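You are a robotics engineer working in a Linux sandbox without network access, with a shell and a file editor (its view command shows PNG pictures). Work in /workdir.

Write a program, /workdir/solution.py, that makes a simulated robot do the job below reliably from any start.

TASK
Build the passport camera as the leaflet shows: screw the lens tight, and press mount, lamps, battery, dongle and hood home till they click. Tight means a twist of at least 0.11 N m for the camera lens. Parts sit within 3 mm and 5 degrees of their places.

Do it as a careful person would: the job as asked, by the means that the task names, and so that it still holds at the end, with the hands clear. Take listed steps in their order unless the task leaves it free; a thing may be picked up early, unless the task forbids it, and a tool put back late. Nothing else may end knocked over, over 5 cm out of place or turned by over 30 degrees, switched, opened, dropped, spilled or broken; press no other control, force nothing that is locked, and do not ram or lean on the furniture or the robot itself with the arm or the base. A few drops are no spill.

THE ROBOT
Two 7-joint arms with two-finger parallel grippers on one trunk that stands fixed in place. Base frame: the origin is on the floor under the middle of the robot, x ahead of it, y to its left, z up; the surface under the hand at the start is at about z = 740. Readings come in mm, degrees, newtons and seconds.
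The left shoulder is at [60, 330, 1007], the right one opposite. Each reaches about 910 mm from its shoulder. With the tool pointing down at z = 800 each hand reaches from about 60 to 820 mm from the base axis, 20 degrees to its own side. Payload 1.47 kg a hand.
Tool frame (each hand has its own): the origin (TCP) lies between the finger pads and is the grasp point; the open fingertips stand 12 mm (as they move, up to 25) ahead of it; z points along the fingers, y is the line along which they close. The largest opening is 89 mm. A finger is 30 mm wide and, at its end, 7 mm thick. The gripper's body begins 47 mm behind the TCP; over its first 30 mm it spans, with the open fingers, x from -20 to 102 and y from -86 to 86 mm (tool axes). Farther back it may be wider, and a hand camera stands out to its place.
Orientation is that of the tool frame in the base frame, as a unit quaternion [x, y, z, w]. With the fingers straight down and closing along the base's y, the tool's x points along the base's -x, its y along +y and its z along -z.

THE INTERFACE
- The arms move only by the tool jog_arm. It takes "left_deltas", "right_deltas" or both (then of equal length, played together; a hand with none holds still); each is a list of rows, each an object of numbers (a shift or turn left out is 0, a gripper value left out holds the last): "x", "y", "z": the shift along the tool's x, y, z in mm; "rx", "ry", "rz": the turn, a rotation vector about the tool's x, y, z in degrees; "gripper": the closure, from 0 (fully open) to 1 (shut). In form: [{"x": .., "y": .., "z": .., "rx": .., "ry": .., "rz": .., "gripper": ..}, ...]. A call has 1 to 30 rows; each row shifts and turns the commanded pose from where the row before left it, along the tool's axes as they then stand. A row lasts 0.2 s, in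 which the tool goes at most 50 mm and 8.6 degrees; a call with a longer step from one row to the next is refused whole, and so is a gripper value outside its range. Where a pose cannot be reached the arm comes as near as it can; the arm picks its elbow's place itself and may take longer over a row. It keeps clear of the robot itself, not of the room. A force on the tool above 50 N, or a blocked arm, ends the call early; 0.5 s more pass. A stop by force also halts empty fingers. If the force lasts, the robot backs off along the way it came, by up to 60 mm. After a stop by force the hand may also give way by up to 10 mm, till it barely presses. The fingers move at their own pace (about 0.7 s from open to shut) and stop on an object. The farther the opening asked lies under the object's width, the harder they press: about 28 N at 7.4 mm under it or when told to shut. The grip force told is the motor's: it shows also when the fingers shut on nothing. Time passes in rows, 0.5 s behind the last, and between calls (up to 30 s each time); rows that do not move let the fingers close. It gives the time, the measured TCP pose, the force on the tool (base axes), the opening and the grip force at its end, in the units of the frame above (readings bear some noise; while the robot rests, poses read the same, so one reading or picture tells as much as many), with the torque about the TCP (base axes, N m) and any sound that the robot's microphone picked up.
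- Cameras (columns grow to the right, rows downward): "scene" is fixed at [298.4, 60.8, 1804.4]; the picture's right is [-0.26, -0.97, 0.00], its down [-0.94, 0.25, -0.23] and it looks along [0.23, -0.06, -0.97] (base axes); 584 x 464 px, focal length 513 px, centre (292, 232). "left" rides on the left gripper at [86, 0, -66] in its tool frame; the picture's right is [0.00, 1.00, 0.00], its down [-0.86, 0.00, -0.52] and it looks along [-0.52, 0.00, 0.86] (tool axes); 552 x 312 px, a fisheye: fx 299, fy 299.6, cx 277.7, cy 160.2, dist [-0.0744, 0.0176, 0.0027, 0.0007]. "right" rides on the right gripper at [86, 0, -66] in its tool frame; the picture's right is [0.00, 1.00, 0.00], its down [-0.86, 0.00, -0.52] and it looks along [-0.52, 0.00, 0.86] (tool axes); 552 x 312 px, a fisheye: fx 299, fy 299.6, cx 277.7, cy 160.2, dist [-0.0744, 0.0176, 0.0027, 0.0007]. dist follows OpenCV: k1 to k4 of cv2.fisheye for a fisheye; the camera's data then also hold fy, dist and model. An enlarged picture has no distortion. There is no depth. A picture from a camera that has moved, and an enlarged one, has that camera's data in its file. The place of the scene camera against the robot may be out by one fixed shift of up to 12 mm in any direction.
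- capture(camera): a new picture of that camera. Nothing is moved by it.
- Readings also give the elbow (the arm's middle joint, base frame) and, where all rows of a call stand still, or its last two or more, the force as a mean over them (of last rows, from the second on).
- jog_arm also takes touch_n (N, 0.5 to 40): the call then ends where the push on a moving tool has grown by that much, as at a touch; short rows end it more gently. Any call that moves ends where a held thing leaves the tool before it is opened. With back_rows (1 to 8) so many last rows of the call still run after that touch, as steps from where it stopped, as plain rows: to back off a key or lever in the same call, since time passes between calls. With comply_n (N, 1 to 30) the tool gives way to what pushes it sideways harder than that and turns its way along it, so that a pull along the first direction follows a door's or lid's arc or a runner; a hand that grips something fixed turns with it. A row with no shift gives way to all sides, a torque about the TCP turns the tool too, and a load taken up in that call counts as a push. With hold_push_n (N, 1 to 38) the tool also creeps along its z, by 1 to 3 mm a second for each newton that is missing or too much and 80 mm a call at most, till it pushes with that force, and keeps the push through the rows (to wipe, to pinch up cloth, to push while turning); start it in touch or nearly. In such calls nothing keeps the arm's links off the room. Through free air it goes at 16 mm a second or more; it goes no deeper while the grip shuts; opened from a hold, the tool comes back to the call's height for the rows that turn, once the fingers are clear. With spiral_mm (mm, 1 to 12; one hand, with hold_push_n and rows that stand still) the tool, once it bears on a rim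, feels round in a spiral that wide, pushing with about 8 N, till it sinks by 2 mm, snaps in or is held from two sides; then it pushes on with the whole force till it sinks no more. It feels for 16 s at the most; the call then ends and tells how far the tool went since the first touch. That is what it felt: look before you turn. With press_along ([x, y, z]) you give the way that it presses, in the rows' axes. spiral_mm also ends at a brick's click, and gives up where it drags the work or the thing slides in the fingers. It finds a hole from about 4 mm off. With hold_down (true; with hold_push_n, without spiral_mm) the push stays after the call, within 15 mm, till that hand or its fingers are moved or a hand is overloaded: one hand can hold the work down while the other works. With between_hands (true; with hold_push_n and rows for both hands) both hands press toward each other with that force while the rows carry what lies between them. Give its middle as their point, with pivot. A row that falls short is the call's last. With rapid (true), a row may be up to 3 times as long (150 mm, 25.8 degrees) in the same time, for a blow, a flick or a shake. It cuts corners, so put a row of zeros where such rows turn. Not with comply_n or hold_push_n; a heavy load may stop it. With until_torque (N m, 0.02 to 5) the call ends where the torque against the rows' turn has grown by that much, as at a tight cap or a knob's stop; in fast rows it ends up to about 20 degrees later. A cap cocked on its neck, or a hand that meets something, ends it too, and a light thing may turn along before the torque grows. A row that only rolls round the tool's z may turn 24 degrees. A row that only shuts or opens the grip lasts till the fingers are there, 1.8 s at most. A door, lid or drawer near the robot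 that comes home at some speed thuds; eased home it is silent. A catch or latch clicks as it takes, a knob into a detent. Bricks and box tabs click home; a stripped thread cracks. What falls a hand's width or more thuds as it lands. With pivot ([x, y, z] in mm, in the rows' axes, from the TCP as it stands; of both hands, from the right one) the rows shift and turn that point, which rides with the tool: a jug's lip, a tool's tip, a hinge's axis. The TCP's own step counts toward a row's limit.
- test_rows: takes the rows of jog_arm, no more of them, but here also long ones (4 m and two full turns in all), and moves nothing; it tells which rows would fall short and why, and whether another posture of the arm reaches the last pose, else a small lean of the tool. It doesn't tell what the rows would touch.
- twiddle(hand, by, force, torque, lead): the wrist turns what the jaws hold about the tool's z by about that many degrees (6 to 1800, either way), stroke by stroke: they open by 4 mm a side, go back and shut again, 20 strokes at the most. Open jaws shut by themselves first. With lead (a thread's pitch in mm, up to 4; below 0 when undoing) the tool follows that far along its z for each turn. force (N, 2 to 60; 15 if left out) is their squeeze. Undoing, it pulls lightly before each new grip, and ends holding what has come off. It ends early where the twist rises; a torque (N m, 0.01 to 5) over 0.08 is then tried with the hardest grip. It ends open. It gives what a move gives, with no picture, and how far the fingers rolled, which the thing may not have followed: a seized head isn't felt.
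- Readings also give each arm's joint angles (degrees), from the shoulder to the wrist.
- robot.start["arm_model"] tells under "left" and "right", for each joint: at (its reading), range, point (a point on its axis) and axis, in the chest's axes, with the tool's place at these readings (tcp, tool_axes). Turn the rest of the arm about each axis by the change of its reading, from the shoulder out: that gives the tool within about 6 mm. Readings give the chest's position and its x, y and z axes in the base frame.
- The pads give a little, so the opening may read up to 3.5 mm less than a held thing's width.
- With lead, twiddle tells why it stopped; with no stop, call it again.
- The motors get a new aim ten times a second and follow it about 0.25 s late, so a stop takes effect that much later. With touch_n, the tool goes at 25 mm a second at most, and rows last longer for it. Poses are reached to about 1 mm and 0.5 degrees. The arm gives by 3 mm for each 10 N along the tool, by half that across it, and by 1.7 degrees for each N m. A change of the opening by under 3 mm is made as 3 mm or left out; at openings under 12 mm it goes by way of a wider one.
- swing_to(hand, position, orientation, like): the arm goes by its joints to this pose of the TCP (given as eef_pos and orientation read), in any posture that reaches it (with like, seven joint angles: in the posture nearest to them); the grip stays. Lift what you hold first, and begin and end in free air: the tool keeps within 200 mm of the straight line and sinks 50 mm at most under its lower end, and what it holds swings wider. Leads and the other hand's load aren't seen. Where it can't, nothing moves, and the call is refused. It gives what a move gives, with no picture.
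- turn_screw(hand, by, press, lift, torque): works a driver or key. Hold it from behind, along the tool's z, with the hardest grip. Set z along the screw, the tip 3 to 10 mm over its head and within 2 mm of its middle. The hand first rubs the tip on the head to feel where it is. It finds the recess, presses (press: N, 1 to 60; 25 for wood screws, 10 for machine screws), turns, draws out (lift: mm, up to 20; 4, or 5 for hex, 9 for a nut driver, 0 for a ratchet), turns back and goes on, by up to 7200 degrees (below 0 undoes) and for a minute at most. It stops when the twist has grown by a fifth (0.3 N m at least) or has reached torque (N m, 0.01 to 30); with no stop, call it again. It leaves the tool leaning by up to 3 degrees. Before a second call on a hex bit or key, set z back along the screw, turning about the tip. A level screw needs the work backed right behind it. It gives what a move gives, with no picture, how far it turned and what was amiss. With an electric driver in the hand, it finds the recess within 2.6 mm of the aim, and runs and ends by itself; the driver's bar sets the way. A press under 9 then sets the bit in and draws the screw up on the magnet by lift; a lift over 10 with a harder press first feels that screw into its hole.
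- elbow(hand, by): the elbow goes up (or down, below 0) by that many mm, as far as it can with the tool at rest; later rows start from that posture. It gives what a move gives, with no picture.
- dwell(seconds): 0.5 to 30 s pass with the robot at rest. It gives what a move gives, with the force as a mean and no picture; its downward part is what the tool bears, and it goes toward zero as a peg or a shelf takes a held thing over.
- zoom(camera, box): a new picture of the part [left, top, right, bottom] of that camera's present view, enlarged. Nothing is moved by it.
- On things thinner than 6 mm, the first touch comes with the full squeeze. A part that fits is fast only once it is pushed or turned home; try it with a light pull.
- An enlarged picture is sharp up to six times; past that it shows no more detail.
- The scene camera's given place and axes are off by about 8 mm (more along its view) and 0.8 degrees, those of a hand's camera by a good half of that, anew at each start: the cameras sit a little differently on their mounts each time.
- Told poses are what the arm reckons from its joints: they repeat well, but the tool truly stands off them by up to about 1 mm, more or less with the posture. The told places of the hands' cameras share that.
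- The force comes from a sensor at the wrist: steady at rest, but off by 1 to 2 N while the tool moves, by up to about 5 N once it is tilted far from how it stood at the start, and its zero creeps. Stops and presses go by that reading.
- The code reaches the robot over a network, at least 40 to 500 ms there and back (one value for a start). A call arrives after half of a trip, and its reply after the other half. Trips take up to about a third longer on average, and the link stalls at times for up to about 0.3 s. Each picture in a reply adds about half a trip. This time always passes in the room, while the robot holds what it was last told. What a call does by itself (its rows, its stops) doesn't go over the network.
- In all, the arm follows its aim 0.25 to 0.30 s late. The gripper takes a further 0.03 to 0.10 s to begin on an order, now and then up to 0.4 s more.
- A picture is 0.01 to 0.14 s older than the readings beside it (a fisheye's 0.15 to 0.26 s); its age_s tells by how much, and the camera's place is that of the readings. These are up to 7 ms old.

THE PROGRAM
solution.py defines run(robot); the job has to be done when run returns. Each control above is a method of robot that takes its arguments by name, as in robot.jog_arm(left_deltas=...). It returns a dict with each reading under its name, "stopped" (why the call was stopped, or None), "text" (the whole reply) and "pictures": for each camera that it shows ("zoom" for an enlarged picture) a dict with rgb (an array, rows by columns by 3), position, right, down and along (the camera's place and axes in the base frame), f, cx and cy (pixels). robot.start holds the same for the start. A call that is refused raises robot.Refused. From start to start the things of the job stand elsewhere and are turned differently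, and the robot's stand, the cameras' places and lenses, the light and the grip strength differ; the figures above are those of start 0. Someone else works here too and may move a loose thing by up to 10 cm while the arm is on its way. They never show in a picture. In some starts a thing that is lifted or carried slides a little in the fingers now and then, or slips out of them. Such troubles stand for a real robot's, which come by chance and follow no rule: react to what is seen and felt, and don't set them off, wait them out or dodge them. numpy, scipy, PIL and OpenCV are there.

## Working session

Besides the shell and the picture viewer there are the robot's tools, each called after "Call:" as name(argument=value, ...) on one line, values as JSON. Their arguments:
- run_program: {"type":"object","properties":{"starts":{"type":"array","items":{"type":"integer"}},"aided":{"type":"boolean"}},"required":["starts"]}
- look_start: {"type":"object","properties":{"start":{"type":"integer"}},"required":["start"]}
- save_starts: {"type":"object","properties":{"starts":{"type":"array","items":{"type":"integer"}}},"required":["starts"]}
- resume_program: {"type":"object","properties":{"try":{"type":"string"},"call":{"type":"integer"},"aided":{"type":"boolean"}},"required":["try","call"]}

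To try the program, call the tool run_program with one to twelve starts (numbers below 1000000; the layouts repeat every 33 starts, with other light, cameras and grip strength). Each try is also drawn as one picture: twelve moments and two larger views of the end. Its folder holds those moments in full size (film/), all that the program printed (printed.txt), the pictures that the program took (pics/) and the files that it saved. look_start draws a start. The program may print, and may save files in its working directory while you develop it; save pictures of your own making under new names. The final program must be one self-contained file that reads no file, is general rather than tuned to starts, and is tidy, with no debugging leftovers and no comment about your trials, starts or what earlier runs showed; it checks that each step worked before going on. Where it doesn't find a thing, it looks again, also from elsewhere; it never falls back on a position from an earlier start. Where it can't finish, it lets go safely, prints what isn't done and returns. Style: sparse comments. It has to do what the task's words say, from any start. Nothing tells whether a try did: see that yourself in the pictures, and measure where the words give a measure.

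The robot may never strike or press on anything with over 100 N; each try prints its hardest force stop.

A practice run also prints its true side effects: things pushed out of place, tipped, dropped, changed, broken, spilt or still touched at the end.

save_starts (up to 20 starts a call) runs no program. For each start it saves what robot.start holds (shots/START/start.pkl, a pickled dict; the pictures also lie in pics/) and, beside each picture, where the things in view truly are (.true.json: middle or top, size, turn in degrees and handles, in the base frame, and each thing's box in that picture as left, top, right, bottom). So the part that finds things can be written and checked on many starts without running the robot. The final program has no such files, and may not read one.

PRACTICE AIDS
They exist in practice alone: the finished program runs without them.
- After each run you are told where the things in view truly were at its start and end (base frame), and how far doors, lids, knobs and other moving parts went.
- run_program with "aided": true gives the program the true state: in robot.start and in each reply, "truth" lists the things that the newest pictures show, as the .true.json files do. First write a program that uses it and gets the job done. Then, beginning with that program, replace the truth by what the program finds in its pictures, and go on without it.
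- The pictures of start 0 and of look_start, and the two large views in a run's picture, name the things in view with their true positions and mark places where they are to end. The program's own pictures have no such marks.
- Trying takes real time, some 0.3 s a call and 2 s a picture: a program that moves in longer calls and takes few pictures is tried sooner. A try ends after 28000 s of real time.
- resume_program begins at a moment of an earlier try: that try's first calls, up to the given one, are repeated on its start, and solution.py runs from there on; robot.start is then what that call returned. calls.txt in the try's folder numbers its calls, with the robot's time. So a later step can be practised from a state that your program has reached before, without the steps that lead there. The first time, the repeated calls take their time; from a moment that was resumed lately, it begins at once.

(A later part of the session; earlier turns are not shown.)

```bash
cd /workdir && ls && cat build.sh && wc -l src/* && cat src/p1* src/p2*
```

```text
build.sh
col.py
colours.pkl
core.py
dev.py
dv.py
e1.py
e10.py
e11.py
e2.py
e3.py
e4.py
e5.py
e6.py
e7.py
e8.py
e9.py
ed.py
f1.py
f2.py
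ins.py
lay.py
lg.sh
mkres.py
mont.py
pics
rect.py
rp.py
runs
sh.py
shots
solution.py
src
start0
t1.py
t10.py
t11.py
t12.py
t13.py
t14.py
t15.py
t16.py
t17.py
t18.py
t19.py
t2.py
t20.py
t21.py
t22.py
t23.py
t24.py
t25.py
t26.py
t27.py
t28.py
t3.py
t4.py
t5.py
t6.py
t7.py
t8.py
t9.py
v
x1.npy
x_base.py
x_fit.py
#!/bin/bash
# build.sh [dev file]: concatenates src/p*.py (+ optional dev tail)
cat src/p[0-9]*.py > core.py
if [ -n "$1" ]; then cat core.py "$@" > solution.py; else cp core.py solution.py; fi
   83 src/p1_base.py
  155 src/p2_shapes.py
  276 src/p3_vision.py
  323 src/p4_world.py
  269 src/p5_plan.py
  199 src/p6_arm.py
  407 src/p7_task.py
 1712 total
"""Builds the passport camera: finds each part with the hand cameras, plans a grip that
reaches both the part and its seat, aims by sight and presses or screws the part home."""
import re
from collections import Counter, namedtuple
from contextlib import suppress
from copy import copy
from functools import lru_cache
from itertools import product

import cv2
import numpy as np
from scipy.spatial.transform import Rotation

TABLE = 740.0
UP = np.array([0.0, 0.0, 1.0])
FLAT = 1 - UP
HANDS = ("left", "right")
SIDE = {"left": 1, "right": -1}
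OPEN = 88.8


class Setback(Exception):
    """A step did not work; the part has to be found and taken anew."""


class Shortfall(Setback):
    """A hand did not get where it was sent."""


def rot(x=0.0, y=0.0, z=0.0):
    return Rotation.from_rotvec([x, y, z], degrees=True).as_matrix()


def rotvec(R):
    return Rotation.from_matrix(R).as_rotvec(degrees=True)


def norm(v):
    return np.linalg.norm(v, axis=-1)


def wrap(angle):
    return (angle + 180) % 360 - 180


def bearing(v):
    return np.degrees(np.arctan2(v[1], v[0]))


class Pose(namedtuple("Pose", "p R")):
    def __matmul__(self, other):
        return Pose(self.p + self.R @ other.p, self.R @ other.R)

    def __call__(self, points):
        return np.asarray(points, float) @ self.R.T + self.p

    def inv(self):
        return Pose(-self.R.T @ self.p, self.R.T)

    def moved(self, shift):
        return Pose(self.p + shift, self.R)

    def turned(self, R):
        return Pose(self.p, R @ self.R)


def at(x, y, z, yaw=0.0):
    return Pose(np.array([x, y, z], float), rot(z=yaw))


def pointing(yaw, pitch=0.0):
    """Tool axes: fingers down, camera toward yaw, fingers swung toward the camera by pitch."""
    (cy, cp), (sy, sp) = np.cos(np.radians([yaw, pitch])), np.sin(np.radians([yaw, pitch]))
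    return np.array([[cy * cp, sy, cy * sp], [sy * cp, -cy, sy * sp], [sp, 0, -cp]])


def yaw_pitch(R):
    return bearing(R[:, 1]) + 90, np.degrees(np.arctan2(R[2, 0], -R[2, 2]))


def tip(width):
    """How far the fingertips stand ahead of the TCP."""
    return np.sqrt(56 ** 2 - (width / 2 - 8.5) ** 2) - 30.8


# ---------------------------------------------------------------- shapes

# Red, green, blue and spread of hue of each colour, once the table is balanced to TABLE_GREEN.
TABLE_GREEN = (158, 184, 155)
COLOURS = {
    "table": [(170, 194, 168, 1.2), (157, 183, 154, 1.0), (153, 183, 151, 1.2)],
    "white": [(275, 304, 284, 1.8), (240, 253, 244, 1.4), (215, 227, 201, 1.8)],
    "grey": [(98, 105, 104, 1.3), (67, 78, 72, 1.4)],
    "black": [(38, 45, 38, 2.5), (39, 41, 36, 5.2)],
    "green": [(86, 132, 82, 5.7), (58, 118, 68, 4.2)],
    "blue": [(85, 112, 137, 4.0), (61, 92, 137, 3.7)],
    "navy": [(54, 61, 87, 5.8)],
    "teal": [(102, 173, 151, 10.3)],
    "yellow": [(197, 213, 158, 2.9), (182, 168, 60, 4.4), (149, 154, 76, 5.3)],
    "orange": [(159, 114, 73, 3.8), (161, 95, 50, 5.8)],
    "red": [(162, 58, 46, 8.7), (119, 70, 65, 7.5)],
    "purple": [(123, 99, 159, 3.2), (108, 97, 127, 4.1), (91, 67, 126, 4.9)],
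}
# The colours that a face may show, and the shade that its edges are sought by.
LOOKS = {
    "table": (("table",), (150, 175, 147)),
    "white": (("white",), (225, 228, 215)),
    "grey": (("grey",), (95, 100, 100)),
    "black": (("black", "navy"), (30, 32, 29)),
    "green": (("green",), (58, 120, 68)),
    "blue": (("blue", "navy"), (62, 94, 145)),
    "glass": (("navy", "blue"), (42, 50, 85)),
    "teal": (("teal", "white"), (78, 168, 148)),
    "yellow": (("yellow",), (175, 160, 55)),
    "label": (("yellow", "white"), (215, 200, 80)),
    "orange": (("orange", "red"), (185, 95, 42)),
    "red": (("red",), (175, 48, 38)),
    "purple": (("purple",), (105, 68, 140)),
    "steel": (("white", "grey", "black"), None),
    "hole": ((), (20, 35, 35)),
    "wall": ((), (100, 105, 105)),
    "mirror": ((), (100, 115, 100)),
    "finger": ((), (30, 32, 29)),
}


def ring(r, z, x=0.0, y=0.0, n=40):
    a = np.linspace(0, 2 * np.pi, n, endpoint=False)
    return np.c_[x + r * np.cos(a), y + r * np.sin(a), np.full(n, z)]


def slab(hx, hy, z, x=0.0, y=0.0, r=0.0):
    a = np.radians(np.repeat([0, 90, 180, 270], 4) + np.tile([0, 30, 60, 90], 4))
    sx, sy = np.repeat([1, -1, -1, 1], 4), np.repeat([1, 1, -1, -1], 4)
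    return np.c_[x + sx * (hx - r) + r * np.cos(a), y + sy * (hy - r) + r * np.sin(a), np.full(16, z)]


def solid(look, *outlines):
    return look, np.vstack(outlines)


def drum(look, r, z0, z1, x=0.0, y=0.0):
    return solid(look, ring(r, z0, x, y), ring(r, z1, x, y))


def block(look, hx, hy, z0, z1, x=0.0, y=0.0, r=0.0):
    steps = [(r * (1 - np.sin(a)), r * (1 - np.cos(a))) for a in np.radians([0, 30, 60, 90] if r else [0])]
    return solid(look, *[slab(hx - i, hy - i, z, x, y, r - i) for i, d in steps for z in (z0 + d, z1 - d)])


def pin_holes(z):
    return [solid("hole", ring(3.1, z, 19 * s, 19 * s)) for s in (1, -1)]


def lamp(colour):
    body = [ring(r, z) for r, z in ((9.5, 6.1), (9.5, 16), (7.5, 18.5), (3.9, 20), (0.5, 20.5))]
    return [solid("steel", ring(8.5, 0)), drum("mirror", 9.45, 0.9, 6.1), solid(colour, *body)]


def socket(colour, x, y):
    return [drum("wall" if colour == "white" else "mirror", 13.55, 26, 32, x, y),
            solid(colour, ring(13.55, 32, x, y)), solid("wall", ring(9.7, 32, x, y))]


def recess(x, y, outer, inner, z):
    return [block("wall", *outer, 26, z, x, y), solid("white", slab(*outer, z, x, y)),
            solid("wall", slab(*inner, z, x, y))]


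RAILS = 10.0
CENTRE = (-30.0, 0.0)
BAY = (88.0, 30.0)
PORT = (88.0, -45.0)
SOCKETS = [(CENTRE[0] + 60 * np.cos(k * np.pi / 4), 60 * np.sin(k * np.pi / 4)) for k in range(8)]

# Convex pieces, listed from the bottom up in each thing's own frame.
SHAPES = {
    "housing": [block("grey", 115, 77.5, 0, 26, r=2)]
    + [piece for k, xy in enumerate(SOCKETS) for piece in socket("white" if k % 4 else "red", *xy)]
    + recess(*BAY, (20.6, 29.6), (17.6, 26.6), 33) + recess(*PORT, (11.45, 7.7), (6.35, 2.6), 35)
    + [drum("mirror", 2.2, 26, 41, CENTRE[0] + s, s) for s in (19, -19)],
    "board": [block("green", 26, 26, 0, 4), *pin_holes(4), drum("green", 8, 4, 11.5),
              solid("white", ring(8, 11.5)), solid("purple", slab(5, 4, 11.5))],
    "mount": [block("blue", 26, 26, 0, 8), *pin_holes(8), drum("blue", 16, 8, 14),
              solid("white", ring(16, 14)), solid("wall", ring(12.45, 14))],
    "filter": [drum("yellow", 12, 0, 10), solid("teal", ring(9.3, 10))],
    "pod": lamp("white"),
    "emitter": lamp("red"),
    "dongle": [block("steel", 6, 2.25, 0, 9.5), block("purple", 9.3, 5.95, 9.5, 44, r=2.8)],
    "battery": [block("black", 17, 26, 0, 21.8, r=3), solid("label", slab(13.6, 18.1, 21.8))],
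    "lens": [drum("black", 21, 0, 14), drum("mirror", 21.4, 14, 24), drum("black", 21, 24, 36),
             drum("black", 17.5, 36, 44), solid("glass", ring(14.4, 44))],
    "hood": [drum("orange", 21.8, 0, 10), solid("orange", ring(21.8, 9), ring(25.95, 12.6), ring(25.95, 24)),
             solid("mirror", ring(23.3, 24))],
}


POINTS = {kind: np.vstack([points for _, points in shape]) for kind, shape in SHAPES.items()}

# colour: what it is found by        widths: across its x and y (one if round)
# middle: height of the grip point   lows: heights of the fingertips over its underside
# rim, catch, drop: how far above home it meets its seat, comes to rest in it, may be let go
# press: opening of the fingertips that press it, and height of the face that they press
# base: what it is aimed at          lean: largest tilt of the tool at the seat
# rests: turns by which it may lie
Part = namedtuple("Part", "colour widths middle lows rim catch drop press base lean rests")
UPRIGHT, LYING, FLIPPED, SIDEWAYS, ON_BEVEL = (0, 0), (90, 0), (180, 0), (0, 90), (142, 0)
PARTS = {
    "board": Part("green", (52, 52), 2, (-2, 1), 15, 2, 4, (22, 4), "housing", 25, [UPRIGHT]),
    "mount": Part("blue", (52, 52), 4, (1.8,), 11, 2, 0, (19, 14), "housing", 25, [UPRIGHT]),
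    "filter": Part("yellow", (24,), 5, (3.2,), 6, 2.8, 4.5, (0, 10), "mount", 15, [UPRIGHT, LYING]),
    "pod": Part("white", (18.9,), 10, (8, 10), 6, 2, 0, (0, 20.5), "housing", 40, [UPRIGHT, LYING, ON_BEVEL]),
    "emitter": Part("red", (18.9,), 10, (8, 10), 6, 2, 0, (0, 20.5), "housing", 40, [UPRIGHT, LYING, ON_BEVEL]),
    "battery": Part("black", (34, 52), 11, (9.5,), 7, 4.2, 0, (0, 21.8), "housing", 32, [UPRIGHT, LYING, SIDEWAYS, FLIPPED]),
    "dongle": Part("purple", (18.6, 12), 32, (1.5,), 9, 4.5, 0, (0, 44), "housing", 58, [LYING, SIDEWAYS, UPRIGHT]),
    "lens": Part("black", (42,), 22, (16,), 5.5, 2.3, 4.3, (29, 44), "mount", 0, [UPRIGHT, LYING, FLIPPED]),
    "hood": Part("orange", (51.6,), 18, (10,), 8, 2, 0, (40, 24), "lens", 25, [UPRIGHT, FLIPPED, LYING]),
}
CLICKING = ("mount", "pod", "emitter", "battery", "dongle", "hood")
# The leaflet's steps, with each part's place on the housing.
STEPS = [
    [("board", (*CENTRE, 26))],
    [("mount", (*CENTRE, 30))],
    [("filter", (*CENTRE, 38))],
    [("pod" if k % 4 else "emitter", (*xy, 26)) for k, xy in enumerate(SOCKETS)],
    [("battery", (*BAY, 26))],
    [("dongle", (*PORT, 26))],
    [("lens", (*CENTRE, 38.6))],
    [("hood", (*CENTRE, 75))],
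]


def finger_shape(width):
    t = tip(width)
    return [piece for s in (1, -1) for piece in (
        block("finger", 16.5, 4.5, t - 48, t + 1, y=s * (width / 2 + 4.3)),
        block("finger", 9, 4.5, t - 48, t - 9, y=s * (width / 2 + 11)),
        block("finger", 19, 22, -70, t - 42, y=s * (width / 2 + 22)))]
```

```bash
cd /workdir && cat src/p3* src/p4*
```

```text
# ---------------------------------------------------------------- vision

EDGE_STEP = 9


def tone(rgb):
    rgb = np.asarray(rgb, np.float32) + 12
    logs = np.log(rgb)
    return np.stack([logs[..., 0] - logs[..., 1], logs[..., 2] - logs[..., 1], np.log(rgb.mean(-1))], -1)


def classify(rgb):
    """For each colour, how likely each pixel is of it."""
    seen = tone(rgb)
    odds = {}
    for name, shades in COLOURS.items():
        widths = [np.float32([s[3], 1.5 * s[3], 30]) / 100 for s in shades]
        odds[name] = sum((1 + (((seen - tone(s[:3])) / w) ** 2).sum(-1) / 9) ** -6 / w[0] ** 2
                         for s, w in zip(shades, widths))
    total = sum(odds.values())
    return {name: o / total for name, o in odds.items()}


def white_balance(views):
    grid = np.mgrid[350:720:8, -520:520:8, TABLE:TABLE + 1].reshape(3, -1).T
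    seen = []
    for view in views:
        u = view.project(grid)
        column, row = np.rint(u[view.inside(u, 30)]).astype(int).T
        seen.append(view.rgb[row, column][view.paint(view.front, tuple(view.size))[row, column] == 0])
    return np.array(TABLE_GREEN) / np.median(np.vstack(seen), 0)


class View:
    """A picture, with the corrected pose of its camera and what the hand hides in it."""

    def __init__(self, shot, offset=None, gain=1.0):
        self.shot = shot
        axes = Rotation.from_matrix(np.array([shot["right"], shot["down"], shot["along"]]).T).as_matrix()
        self.told = Pose(np.array(shot["position"], float), axes)
        self.camera = self.told if offset is None else self.told @ offset
        self.rgb = cv2.GaussianBlur(shot["rgb"].astype(np.float32), (0, 0), 0.7) * np.float32(gain)
        self.size = np.array(self.rgb.shape[1::-1])
        self.tool = None
        self.front = []
        self.classes = {}

    def project(self, points, camera=None):
        camera, shot = camera or self.camera, self.shot
        d = (points - camera.p) @ camera.R
        if "dist" in shot:
            r = norm(d[..., :2]) + 1e-9
            t = np.arctan2(r, d[..., 2])
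            scale = t * (1 + sum(k * t ** (2 * i + 2) for i, k in enumerate(shot["dist"]))) / r
        else:
            scale = 1 / np.maximum(d[..., 2], 5.0)
        focal = [shot["f"], shot.get("fy", shot["f"])]
        return d[..., :2] * scale[..., None] * focal + [shot["cx"] - 0.5, shot["cy"] - 0.5]

    def px_per_mm(self, point):
        return self.shot["f"] / norm(point - self.camera.p)

    def inside(self, pixels, margin=0):
        return ((pixels >= margin) & (pixels <= self.size - 1 - margin)).all(-1)

    def sample(self, pixels):
        pixels = pixels.astype(np.float32)
        return cv2.remap(self.rgb, pixels[..., 0], pixels[..., 1], cv2.INTER_LINEAR, borderMode=cv2.BORDER_REPLICATE)

    def colours(self, shrink):
        if shrink not in self.classes:
            small = cv2.resize(self.rgb, None, fx=1 / shrink, fy=1 / shrink, interpolation=cv2.INTER_AREA)
            self.classes[shrink] = classify(small)
        return self.classes[shrink]

    def pieces(self, shape, pose):
        """The pieces of a thing in the base frame, in the order in which they cover each other."""
        placed = [(look, pose(points)) for look, points in shape]
        height = pose.inv()(self.camera.p)[2]
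        return placed[::-1] if height < shape[0][1][:, 2].max() else placed

    def paint(self, pieces, size, shrink=1, corner=(0, 0)):
        """Each pixel's piece, counted from 1."""
        canvas = np.zeros(size[::-1], np.uint8)
        for number, (_, points) in enumerate(pieces, 1):
            pixels = np.clip((self.project(points) + 0.5) / shrink - 0.5 - corner, -3000, 3000)
            cv2.fillConvexPoly(canvas, cv2.convexHull(np.rint(pixels * 16).astype(np.int32)), number, shift=4)
        return canvas


def outline(view, shape, pose, behind=(), before=()):
    """Points on the thing's visible edges, their directions and the colour step across them."""
    own = view.pieces(shape, pose)
    pieces = [*behind, *own, *before]
    canvas = view.paint(pieces, tuple(view.size))
    shade = np.array([LOOKS[look][1] or (np.nan,) * 3 for look in ["table"] + [look for look, _ in pieces]], float)
    found = [np.zeros((0, 9))]
    for number, (look, points) in enumerate(own, len(behind) + 1):
        pixels = view.project(points)
        hull = cv2.convexHull(pixels.astype(np.float32), returnPoints=False)[:, 0]
        a, b = hull, np.roll(hull, -1)
        lengths = norm(pixels[b] - pixels[a])
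        ends = np.cumsum(lengths)
        if ends[-1] < 12 or look == "mirror":
            continue
        along = np.linspace(0, ends[-1], int(np.clip(ends[-1] / EDGE_STEP, 10, 160)), endpoint=False) + 0.5
        i = np.searchsorted(ends, along)
        share = (1 - (ends[i] - along) / lengths[i])[:, None]
        spot = points[a[i]] * (1 - share) + points[b[i]] * share
        way = points[b[i]] - points[a[i]]
        way /= norm(way)[:, None]
        u, n = across(view.project, spot, way)
        keep = view.inside(u, 5)
        spot, way, u, n = spot[keep], way[keep], u[keep], n[keep]
        inner, outer = (canvas[tuple(np.rint(u + s * n).astype(int).T[::-1])] for s in (-2, 2))
        step = shade[inner] - shade[outer]
        keep = (inner == number) & (outer < number) & (norm(step) > 35)
        found.append(np.c_[pose.inv()(spot), way @ pose.R, step][keep])
    found = np.vstack(found)
    return found[:, :3], found[:, 3:6], found[:, 6:] / norm(found[:, 6:])[:, None]


def across(project, points, ways):
    u = project(points)
    t = project(points + 0.1 * ways) - u
    return u, np.c_[t[:, 1], -t[:, 0]] / (norm(t)[:, None] + 1e-12)


def seek_edges(view, u, n, steps, reach):
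    """How far out along n the strongest edge of the wanted colour step lies, and whether there is one."""
    s = np.arange(-reach - 1.5, reach + 1.6, 0.5)
    line = u[:, None] + n[:, None] * s[:, None]
    side = n[:, None, ::-1] * [1, -1]
    profile = sum(view.sample(line + k * side) for k in (-1.5, 0, 1.5)) / 3
    slope = np.einsum("ijk,ik->ij", profile[:, :-2] - profile[:, 2:], steps)
    i, rows = slope[:, 1:-1].argmax(1) + 1, np.arange(len(u))
    a, b, c = (slope[rows, i + k] for k in (-1, 0, 1))
    offset = s[i + 1] + 0.5 * np.clip(0.5 * (a - c) / (a - 2 * b + c - 1e-6), -1, 1)
    return offset, (b > 4) & (b >= a) & (b >= c) & view.inside(u + n * offset[:, None], 2)


def fit_edges(edges, project, spread, reaches):
    """Finds the parameters (zero at the start, likely within spread) that lay a model on the edges seen.

    edges(x) lists (view, points, ways, steps); project(x, view, points) gives pixels.
    Returns the parameters and the share of the model's edge points that then lie on an edge."""
    spread = np.maximum(spread, 1e-4)
    x, share = np.zeros(len(spread)), 0.0
    for reach in reaches:
        slopes, misses, count = [], [], 0
        for view, points, ways, steps in edges(x):
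            if len(points):
                u, n = across(lambda p: project(x, view, p), points, ways)
                offset, ok = seek_edges(view, u, n, steps, reach)
                moved = [((project(x + d, view, points) - u) * n).sum(1) / 0.01 for d in np.eye(len(x)) * 0.01]
                slopes.append(np.transpose(moved)[ok])
                misses.append(offset[ok])
                count += len(points)
        if count < 12:
            return x, 0.0
        J, miss, d = np.vstack(slopes), np.concatenate(misses), np.zeros(len(x))
        for scale in np.geomspace(reach, max(0.5, reach / 6), 12):
            w = 1 / (1 + ((J @ d - miss) / scale) ** 2) ** 2 / (3 * scale) ** 2
            d = np.linalg.solve(J.T @ (J * w[:, None]) + np.diag(spread ** -2.0), J.T @ (w * miss) - x / spread ** 2)
        x, share = x + d, (np.abs(J @ d - miss) < 1.5).sum() / count
    return x, share


def narrowing(reach):
    return [*np.geomspace(max(reach, 4), 3, 5), 2.5]


def fit_pose(view, kind, pose, spread, reach, axes=np.eye(3), behind=(), before=(), more_views=()):
    """Refines a thing's pose by shifts along and turns about the given axes; reach is in mm."""
    def place(x):
        return pose.moved(axes @ x[:3]).turned(rot(*axes @ x[3:]))

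    scenes = [(view, before)] + [(other, other.front) for other in more_views]
    x, share = fit_edges(lambda x: [(v, *outline(v, SHAPES[kind], place(x), behind, cover)) for v, cover in scenes],
                         lambda x, v, points: v.project(place(x)(points)),
                         np.array(spread, float), narrowing(reach * view.px_per_mm(pose.p)))
    return place(x), share


def refit(view, kind, pose, spread, **scene):
    """Fits a thing that should lie at this pose, searching wider if it doesn't show there."""
    best = fit_pose(view, kind, pose, spread, 4, **scene)
    for reach in (8, 13):
        if best[1] < 0.7:
            wider = fit_pose(view, kind, pose, np.multiply(spread, reach / 4), reach, **scene)
            best = wider if wider[1] > best[1] + 0.17 else best
    return best


def finger_edges(width):
    t, half = tip(width), 0.5075 * width
    lines = [((15.3, 2.6, -0.9), (15.3, 6, -0.9)), ((15.3, 7.1, -1), (15.3, 7.1, -11)),
             ((-12, 0, 0.3), (11, 0, 0.3)), ((-15.7, 0, -25), (-15.7, 0, -4)),
             ((7.1, 14.2, -11), (7.1, 14.2, -29))]
    points, ways = [], []
    for s in (1, -1):
        for line in lines:
            a, b = (np.array(line) + [0, half, t]) * [1, s, 1]
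            points.append(np.linspace(a, b, 12))
            ways.append(np.tile(s * (b - a) / norm(b - a), (12, 1)))
    return np.vstack(points), np.vstack(ways), np.full((120, 3), -0.577)


def calibrate(views, widths):
    """The camera's true pose in its told frame, from where the fingers show."""
    def offset(x):
        return Pose(x[:3], rot(*x[3:]))

    x, share = fit_edges(lambda x: [(v, *finger_edges(w)) for v, w in zip(views, widths)],
                         lambda x, v, points: v.project(v.tool(points), v.told @ offset(x)),
                         np.array([4, 4, 4, 0.4, 0.4, 0.4]), [80, 60, 45, 30, 20, 12, 8, 5, 3, 3])
    return offset(x), share


def match(view, kind, poses, radius, known=()):
    """Slides each pose's picture over the view, up to radius mm; gives the best pose and its score."""
    shape, start = SHAPES[kind], poses[0].p
    girth = np.ptp(POINTS[kind], axis=0).max()
    shrink = int(np.clip(view.px_per_mm(start) * girth / 45, 1, 8))
    colours, scale = view.colours(shrink), view.px_per_mm(start) / shrink
    size = colours["table"].shape[::-1]
    seen = np.float32(view.paint([*view.front, *known], size, shrink) == 0)
    slide, rim = int(radius * scale) + 1, max(2, int(0.15 * girth * scale))
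    main = PARTS[kind].colour if kind in PARTS else "grey"
    pad = slide + int(2 * girth * scale) + rim
    maps = {look: np.pad((sum(colours[c] for c in LOOKS[look][0]) - 0.5) * seen, pad)
            for look in {look for look, _ in shape} if LOOKS[look][0]}
    best = (-np.inf, 0.0, poses[0])
    for pose in poses:
        pieces = view.pieces(shape, pose)
        pixels = view.project(pose(POINTS[kind])) / shrink
        low, high = pixels.min(0).astype(int) - rim, pixels.max(0).astype(int) + rim + 1
        x0, y0 = low - slide + pad
        x1, y1 = high + slide + pad
        if min(x0, y0) < 0 or x1 > size[0] + 2 * pad or y1 > size[1] + 2 * pad:
            continue
        canvas = view.paint(pieces, tuple(high - low), shrink, low)
        looks = np.array([""] + [look for look, _ in pieces])[canvas]
        around = (cv2.dilate(canvas, cv2.getStructuringElement(cv2.MORPH_ELLIPSE, (2 * rim + 1,) * 2)) > 0) & (canvas == 0)
        total = -cv2.matchTemplate(np.maximum(maps[main][y0:y1, x0:x1], 0), np.float32(around), cv2.TM_CCORR)
        for look, chance in maps.items():
            total += cv2.matchTemplate(chance[y0:y1, x0:x1], np.float32(looks == look), cv2.TM_CCORR)
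        _, top, _, where = cv2.minMaxLoc(total)
        if top > best[0]:
            middle = pose(POINTS[kind].mean(0))
            goal = view.project(middle) + (np.array(where) - slide) * shrink
            best = (top, 2 * top / np.isin(looks, list(maps)).sum(), pose.moved(slide_to(view, middle, goal) - middle))
    return best[2], best[1]


def slide_to(view, point, pixel):
    """The point at the same height that shows at this pixel."""
    for _ in range(6):
        u = view.project(point + np.array([[0, 0, 0], [1, 0, 0], [0, 1, 0]]))
        step = np.linalg.lstsq((u[1:] - u[0]).T, pixel - u[0], rcond=None)[0]
        point = point + np.append(np.clip(step, -150, 150), 0)
    return point


def by_pin_holes(view, kind, pose):
    """The square plate's pose, turned by a quarter if its holes lie on the other diagonal."""
    top = SHAPES[kind][0][1][:, 2].max()

    def contrast(plate):
        hole, face = (np.array([view.sample(view.project(plate(ring(r, top, s, s)))[None])[0] for s in (19, -19)])
                      for r in (2, 5))
        return norm(hole - np.median(face, 1, keepdims=True)).mean()

    return max((pose, pose @ at(0, 0, 0, 90)), key=contrast)


# ---------------------------------------------------------------- the table and what is on it

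class Thing:
    def __init__(self, kind, pose, score=1.0):
        self.kind, self.pose, self.score = kind, pose, score

    @property
    def middle(self):
        return self.pose([0, 0, PARTS[self.kind].middle])

    @property
    def bottom(self):
        return self.pose(POINTS[self.kind])[:, 2].min()

    @property
    def leaning(self):
        """Whether it rests on none of its faces."""
        up = self.pose.R[2]
        if is_round(self.kind):
            return all(abs(np.degrees(np.arccos(np.clip(up[2], -1, 1))) - tilt) > 4.5 for tilt, _ in PARTS[self.kind].rests)
        return np.abs(up).max() < np.cos(np.radians(4.5))

    @property
    def plain(self):
        """Whether it was seen so clearly that no second look is needed."""
        return self.score > 1.1 and not (toppled(self.kind, self.pose.R) or self.leaning)

    def pieces(self):
        return [(look, self.pose(points)) for look, points in SHAPES[self.kind]]


def is_round(kind):
    return len(PARTS[kind].widths) == 1


def toppled(kind, R):
    """By how many quarter turns the part with these axes is off the way that it usually rests."""
    return round(abs(R[2, 2] - rot(*PARTS[kind].rests[0])[2, 2]))


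def distinct(things, count=8):
    """The best scored of the things, one of each pose."""
    kept = []
    for thing in sorted(things, key=lambda t: -t.score):
        axis = 2 * is_round(thing.kind)
        if all(norm(thing.middle - t.middle) + 20 * norm(thing.pose.R[:, axis:] - t.pose.R[:, axis:]).max() > 3 for t in kept):
            kept.append(thing)
    return kept[:count]


def standing(kind, R, point, level):
    """The pose in which the part, turned by R, has its grip point over this point and rests at this level."""
    x, y, _ = point - R[:, 2] * PARTS[kind].middle
    return Pose(np.array([x, y, level - (POINTS[kind] @ R[2]).min()]), R)
< truncated lines 333-337 >
... abs(R[2, 2]) > 0.9
    span = 360 if not upright else step if is_round(kind) else 180
    return [standing(kind, rot(z=yaw) @ R, point, level) for yaw in range(0, span, step)]


def footprints(pieces):
    """Upright rounded boxes round the pieces: x, y, cos, sin, half sizes, radius, top."""
    boxes = []
    for _, points in pieces:
        if np.ptp(points[:, 2]) > 0.5:
            flat = np.float32(points[:, :2])
            (x, y), (a, b), turn = cv2.minAreaRect(flat)
            r = min(a, b) / 2 if cv2.contourArea(cv2.convexHull(flat)) < 0.82 * a * b else 0
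            boxes.append([x, y, np.cos(np.radians(turn)), np.sin(np.radians(turn)),
                          a / 2 - r, b / 2 - r, r, points[:, 2].max()])
    return np.reshape(boxes, (-1, 8))


def gaps(points, boxes):
    """Distance from each point to each box."""
    x, y, c, s, hx, hy, r, top = boxes.T
    dx, dy = points[:, :1] - x, points[:, 1:2] - y
    u, v = np.abs(dx * c + dy * s) - hx, np.abs(dy * c - dx * s) - hy
    flat = np.hypot(np.maximum(u, 0), np.maximum(v, 0)) + np.minimum(np.maximum(u, v), 0) - r
    up = points[:, 2:3] - top
    return np.hypot(np.maximum(flat, 0), np.maximum(up, 0)) + np.minimum(np.maximum(flat, up), 0)


def plan_grid(height):
    x, y = np.meshgrid(1039 - 2.0 * np.arange(400), 619 - 2.0 * np.arange(620), indexing="ij")
    return np.stack([x, y, np.full_like(x, height)], -1)


def shown(view, points, known=()):
    """Where the points lie in the picture, and which of them show there."""
    u = view.project(points)
    column, row = np.moveaxis(np.clip(np.rint(u), 0, view.size - 1).astype(int), -1, 0)
    hidden = cv2.dilate(view.paint([*view.front, *known], tuple(view.size)), np.ones((5, 5)))
    return u, (row, column), view.inside(u, 2) & (hidden[row, column] == 0)


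def plan_view(views, height):
    """The views merged into one from straight above, true at this height."""
    grid = plan_grid(height)
    rgb, best = np.tile(np.float32(TABLE_GREEN), (*grid.shape[:2], 1)), np.full(grid.shape[:2], np.inf)
    for view in views:
        u, _, seen = shown(view, grid)
        distance = norm(grid - view.camera.p)
        take = seen & (distance < best)
        rgb[take], best[take] = view.sample(u)[take], distance[take]
    return View(dict(rgb=rgb, position=[640, 0, height + 1e5], right=[0, -1, 0], down=[-1, 0, 0],
                     along=[0, 0, -1], f=5e4, cx=310, cy=200))


class World:
    def __init__(self):
        self.housing = None
        self.leaflet = []
        self.seated = []
        self.loose = []
        self.clutter = np.zeros((0, 8))

    def assembly(self, housing=None):
        housing = housing or self.housing
        return [Thing("housing", housing)] + [Thing(kind, housing @ at(*place)) for kind, place in self.seated]

    def pieces(self, things):
        return [piece for thing in things for piece in thing.pieces()]

    def obstacles(self, without=None):
        things = [t for t in self.assembly() + self.loose if t is not without]
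        return np.vstack([footprints(self.pieces(things) + self.leaflet), self.clutter])

    def steps_left(self):
        steps = [[item for item in step if item not in self.seated] for step in STEPS]
        return [step for step in steps if step]

    def next_seats(self, kind):
        return [self.housing @ at(*place) for step in self.steps_left()[:1] for other, place in step if other == kind]

    def level(self, point):
        x, y, _ = self.housing.inv()(point)
        return TABLE + 26 if abs(x) < 115 and abs(y) < 77.5 else TABLE

    def levels(self, thing):
        """The heights at which the thing may rest about where it was seen."""
        boxes = footprints(self.pieces(self.assembly()))
        under = gaps(thing.middle[None] * FLAT, boxes)[0] < 0.4 * min(PARTS[thing.kind].widths)
        rails = [TABLE + RAILS] * (thing.kind == "board")
        seats = [round(seat.p[2]) for seat in self.next_seats(thing.kind) if norm((seat.p - thing.middle) * FLAT) < 15]
        return sorted({*map(self.level, thing.middle + ring(25, 0, n=8)), *np.rint(boxes[under, 7]), *rails, *seats})

    def refined(self, views, kind, pose, free):
        """The pose fitted to the pictures, flat on its face unless it is free to lean; and the share of edges found."""
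        scene = dict(behind=self.pieces(self.assembly()), before=views[0].front, more_views=views[1:])
        turning = 0 if is_round(kind) and abs(pose.R[2, 2]) > 0.99 else 6
        spread = np.array([3, 3, 4, 12, 12, turning] if free else [2, 2, 0.3, 0, 0, turning])
        pose, _ = fit_pose(views[0], kind, pose, spread, 5 if free else 2.5, **scene)
        pose = by_pin_holes(views[0], kind, pose) if kind in ("board", "mount") else pose
        return fit_pose(views[0], kind, pose, 0.6 * spread, 1.5, **scene)

    def rated(self, view, kind, poses, slide, free=False):
        """The best of these poses in the picture, scored by its colours and edges."""
        pose, colours = match(view, kind, poses, slide)
        pose, share = self.refined([view], kind, pose, free)
        girth = cv2.arcLength(cv2.convexHull(np.float32(view.project(pose(POINTS[kind])))), True)
        coverage = min(len(outline(view, SHAPES[kind], pose, before=view.front)[0]) * EDGE_STEP / (0.7 * girth), 1)
        thing = Thing(kind, pose)
        thing.score = share * coverage + colours / 2 - 0.1 * bool(toppled(kind, pose.R)) - 0.12 * thing.leaning
        return thing

    def guesses(self, view, thing):
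        """The ways in which the thing may lie, by one picture from close by; the best first."""
        kind, found = thing.kind, []
        for rest in PARTS[kind].rests:
            if not any(guess.plain for guess in found):
                for level in self.levels(thing):
                    poses = resting(kind, rest, thing.middle, level, 6)
                    found += [self.rated(view, kind, poses[i:i + 4], 22) for i in range(0, len(poses), 4)]
        found = distinct(found)
        props = gaps(found[0].pose(POINTS[kind][::4]) * FLAT, self.obstacles(thing))
        if not found[0].plain and props.min() < 22:
            tilts = [rot(*axis) for angle in (15, 35) for axis in ring(angle, 0, n=8)]
            seeds = [[t.pose] for t in found] + [[standing(kind, R @ t.pose.R, t.middle, t.bottom) for R in tilts] for t in found]
            found += [guess for guess in (self.rated(view, kind, poses, 22, True) for poses in seeds) if guess.leaning]
        return distinct(found)

    def settle(self, thing, views, guesses):
        """Gives the thing the guessed pose that agrees best with all the pictures."""
        poses = [self.refined(views, thing.kind, guess.pose, guess.leaning)[0] for guess in guesses]
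        scores = [np.mean([self.rated(view, thing.kind, [pose], 3).score for view in views]) for pose in poses]
        if max(scores) < 0.55:
            raise Setback(f"the {thing.kind} is not where it was")
        thing.pose = poses[np.argmax(scores)]
        spots = self.clutter[:, :3] * FLAT
        self.clutter = self.clutter[gaps(spots, footprints(thing.pieces())).min(1) > 9]

    def find_housing(self, views):
        poses = [at(600, 0, TABLE, yaw) for yaw in range(0, 360, 4)]
        guesses = [match(plan_view(views, TABLE + 28), "housing", poses, 300)[0], self.housing]
        fits = [fit_pose(view, "housing", pose, [4, 4, 0, 0, 0, 2], 6, before=self.pieces(self.assembly(pose)[1:]) + view.front)
                for pose in guesses if pose for view in views if shown(view, pose(ring(70, 26)))[2].mean() > 0.6]
        pose, share = max(fits, key=lambda fit: fit[1], default=(None, 0))
        if share < 0.55:
            raise Setback("the housing is not in sight")
        self.housing = pose

    def find_seat(self, view, place, base, cover=()):
        """Finds the housing anew from close by; gives the pose of a place on it, in line with the base part."""
        cover = [*view.front, *cover]
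        housing, share = refit(view, "housing", self.housing, [3, 3, 0.7, 0, 0, 1], before=self.pieces(self.assembly()[1:]) + cover)
        if share < 0.35:
            raise Setback("the housing is not where it was")
        self.housing = housing.moved((TABLE - housing.p[2]) * UP)
        seat, assembly = housing @ at(*place), self.assembly(housing)
        for rank, thing in enumerate(assembly[1:], 1):
            if thing.kind == base:
                pose, share = fit_pose(view, base, thing.pose, [1, 1, 2 if base == "lens" else 0.2, 0, 0, 0.5], 1.5,
                                       behind=self.pieces(assembly[:rank]), before=self.pieces(assembly[rank + 1:]) + cover)
                if share > 0.4:
                    seat = seat.moved((pose.p - thing.pose.p) * FLAT)
        return seat

    def find_leaflet(self, views):
        """Its foot is the long straight border with paper behind it and none before it."""
        plan = plan_view(views, TABLE)
        housing = plan.paint(Thing("housing", self.housing).pieces(), tuple(plan.size))
        housing = cv2.dilate(housing, np.ones((5, 5))) > 0
        paper = np.float32(plan.colours(1)["white"] * ~housing)
        bare = np.float32(np.maximum(plan.colours(1)["table"], housing))
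        grid = np.moveaxis(np.mgrid[-180:200:2, -560:560:4, 0:1][..., 0], 0, -1)
        best = (0.3, None)
        for yaw in np.arange(-30, 30.1, 1.0):
            frame = at(800, 0, TABLE, yaw)
            u = np.float32(plan.project(frame(grid)))
            behind, before = (cv2.blur(cv2.remap(m, u, None, cv2.INTER_LINEAR), (1, 5)) for m in (paper, bare))
            _, score, _, (j, i) = cv2.minMaxLoc(cv2.blur(behind[6:] * before[:-6], (85, 1)))
            if score > best[0]:
                best = (score, (frame, grid[i + 3, 0, 0], j, 1 - before[min(i + 8, len(grid) - 1)]))
        if best[1] is None:
            if self.leaflet:
                return
            raise Setback("the leaflet is not in sight")
        frame, foot, j, covered = best[1]
        right, left = (grid[0, j + s * np.cumsum(covered[j::s][:75] - 0.6).argmax(), 1] for s in (-1, 1))
        half = max(left - right, 380) / 2 + 8
        frame = frame @ at(foot, (left + right) / 2, 0)
        self.leaflet = [solid("mirror", frame(slab(95 - z / 4, half, z - 20, 95 + z / 4 - 10)),
                              frame(slab(95 - z / 4, half, z, 95 + z / 4 - 10))) for z in range(20, 300, 20)]

    def sightings(self, view, kind, known):
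        """Blobs of the part's colour in one view that its shape fits."""
        part = PARTS[kind]
        colours = LOOKS[part.colour][0] + {"filter": ("teal",), "battery": ("yellow",)}.get(kind, ())
        known = known + [piece for piece in self.pieces(self.assembly())
                         if piece[0] != "grey" and set(LOOKS[piece[0]][0] or colours) & set(colours)]
        free = view.paint(view.front + known, tuple(view.size)) == 0
        blur = 0.3 * min(part.widths) * view.shot["f"] / (view.camera.p[2] - TABLE)
        evidence = np.float32(sum(view.colours(1)[c] for c in colours) * free)
        _, patches, extents, _ = cv2.connectedComponentsWithStats(np.uint8(evidence > 0.5))
        blobs = cv2.GaussianBlur(evidence, (0, 0), blur)
        peaks = (blobs == cv2.dilate(blobs, np.ones((2 * int(2 * blur) + 1,) * 2))) & (blobs > 0.25)
        for row, column in np.argwhere(peaks):
            pixel = np.array([column, row])
            point = slide_to(view, np.append(view.camera.p[:2], TABLE + 10), pixel)
            level = self.level(point) + RAILS * (kind == "board")
            point = slide_to(view, point + UP * (level - TABLE), pixel)
            if 280 < point[0] < 990 and abs(point[1]) < 620 and view.inside(pixel, 2 * blur):
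                pose, score = max((match(view, kind, resting(kind, rest, point, level, 30), 14, known)
                                   for rest in part.rests[:2 if self.seated else 1]), key=lambda m: m[1])
                patch = patches[row, column]
                sprawling = patch and extents[patch, 2:4].max() > 2.2 * max(part.widths) * view.px_per_mm(point) * (1 + (kind == "dongle"))
                aside = norm((point - view.camera.p)[:2]) / 2000
                yield Thing(kind, pose, score - 0.4 * toppled(kind, pose.R) - 0.5 * sprawling - aside)

    def find_parts(self, views):
        wanted = [kind for step in self.steps_left() for kind, _ in step]
        seen = [thing for kind in set(wanted) for view in views for thing in self.sightings(view, kind, self.leaflet)]
        seen += [Thing("hood", *match(view, "hood", [seat], 10)) for seat in self.next_seats("hood")
                 for view in views if shown(view, seat(POINTS["hood"]))[2].all()]
        self.loose = []
        for thing in sorted(seen, key=lambda t: -t.score + 0.5 * (t.kind == "pod")):
            apart = all(norm((thing.middle - t.middle)[:2]) > 0.42 * (max(PARTS[t.kind].widths) + 22) for t in self.loose)
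            if apart and thing.score > -0.1 and thing.kind in wanted:
                wanted.remove(thing.kind)
                self.loose.append(thing)

    def find_clutter(self, views):
        grid = plan_grid(TABLE + 5)[30:-20, 10:-10]
        known = self.pieces(self.assembly() + self.loose) + self.leaflet
        bare, covered = np.zeros((2, *grid.shape[:2]))
        for view in views:
            _, pixels, seen = shown(view, grid, known)
            weight = seen / norm(grid - view.camera.p) ** 6
            table = view.colours(1)["table"][pixels]
            bare, covered = bare + weight * table, covered + weight * (1 - table)
        covered = cv2.morphologyEx(np.uint8(covered > 1.5 * bare), cv2.MORPH_OPEN, np.ones((2, 2)))
        spots = grid[::3, ::3][covered[::3, ::3] > 0]
        spots = spots[gaps(spots * [1, 1, 0], footprints(known)).min(1) > 7]
        boards = [t.middle for t in self.loose if t.kind == "board"]
        self.clutter = np.reshape([[x, y, 1, 0, 0, 0, 4, TABLE + (RAILS - 0.5 if any(norm(b - [x, y, z]) < 150 for b in boards) else 15)]
                                   for x, y, z in spots], (-1, 8))

    def update(self, views):
        self.find_housing(views)
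        self.find_leaflet(views)
        self.find_parts(views)
        self.find_clutter(views)


def squared(kind, R, way):
    """The part's axes R, turned so that the side that faces most nearly this way faces it squarely."""
    side = way @ R
    side = R @ (side * (FLAT if is_round(kind) and abs(side[2]) < 0.7 else np.abs(side) == np.abs(side).max()))
    side /= norm(side)
    return rot(*np.degrees(np.cross(side, way)) / np.sinc(np.arccos(min(side @ way, 1)) / np.pi)) @ R


def centred(grip, thing):
    """The thing's pose in the tool once the fingers have squared it and brought it between them."""
    hold, middle = grip.inv() @ thing.pose, PARTS[thing.kind].middle
    R = squared(thing.kind, hold.R, np.array([0.0, 1.0, 0.0]))
    return Pose(hold([0, 0, middle]) * [1, 0, 1] - R[:, 2] * middle, R)
```

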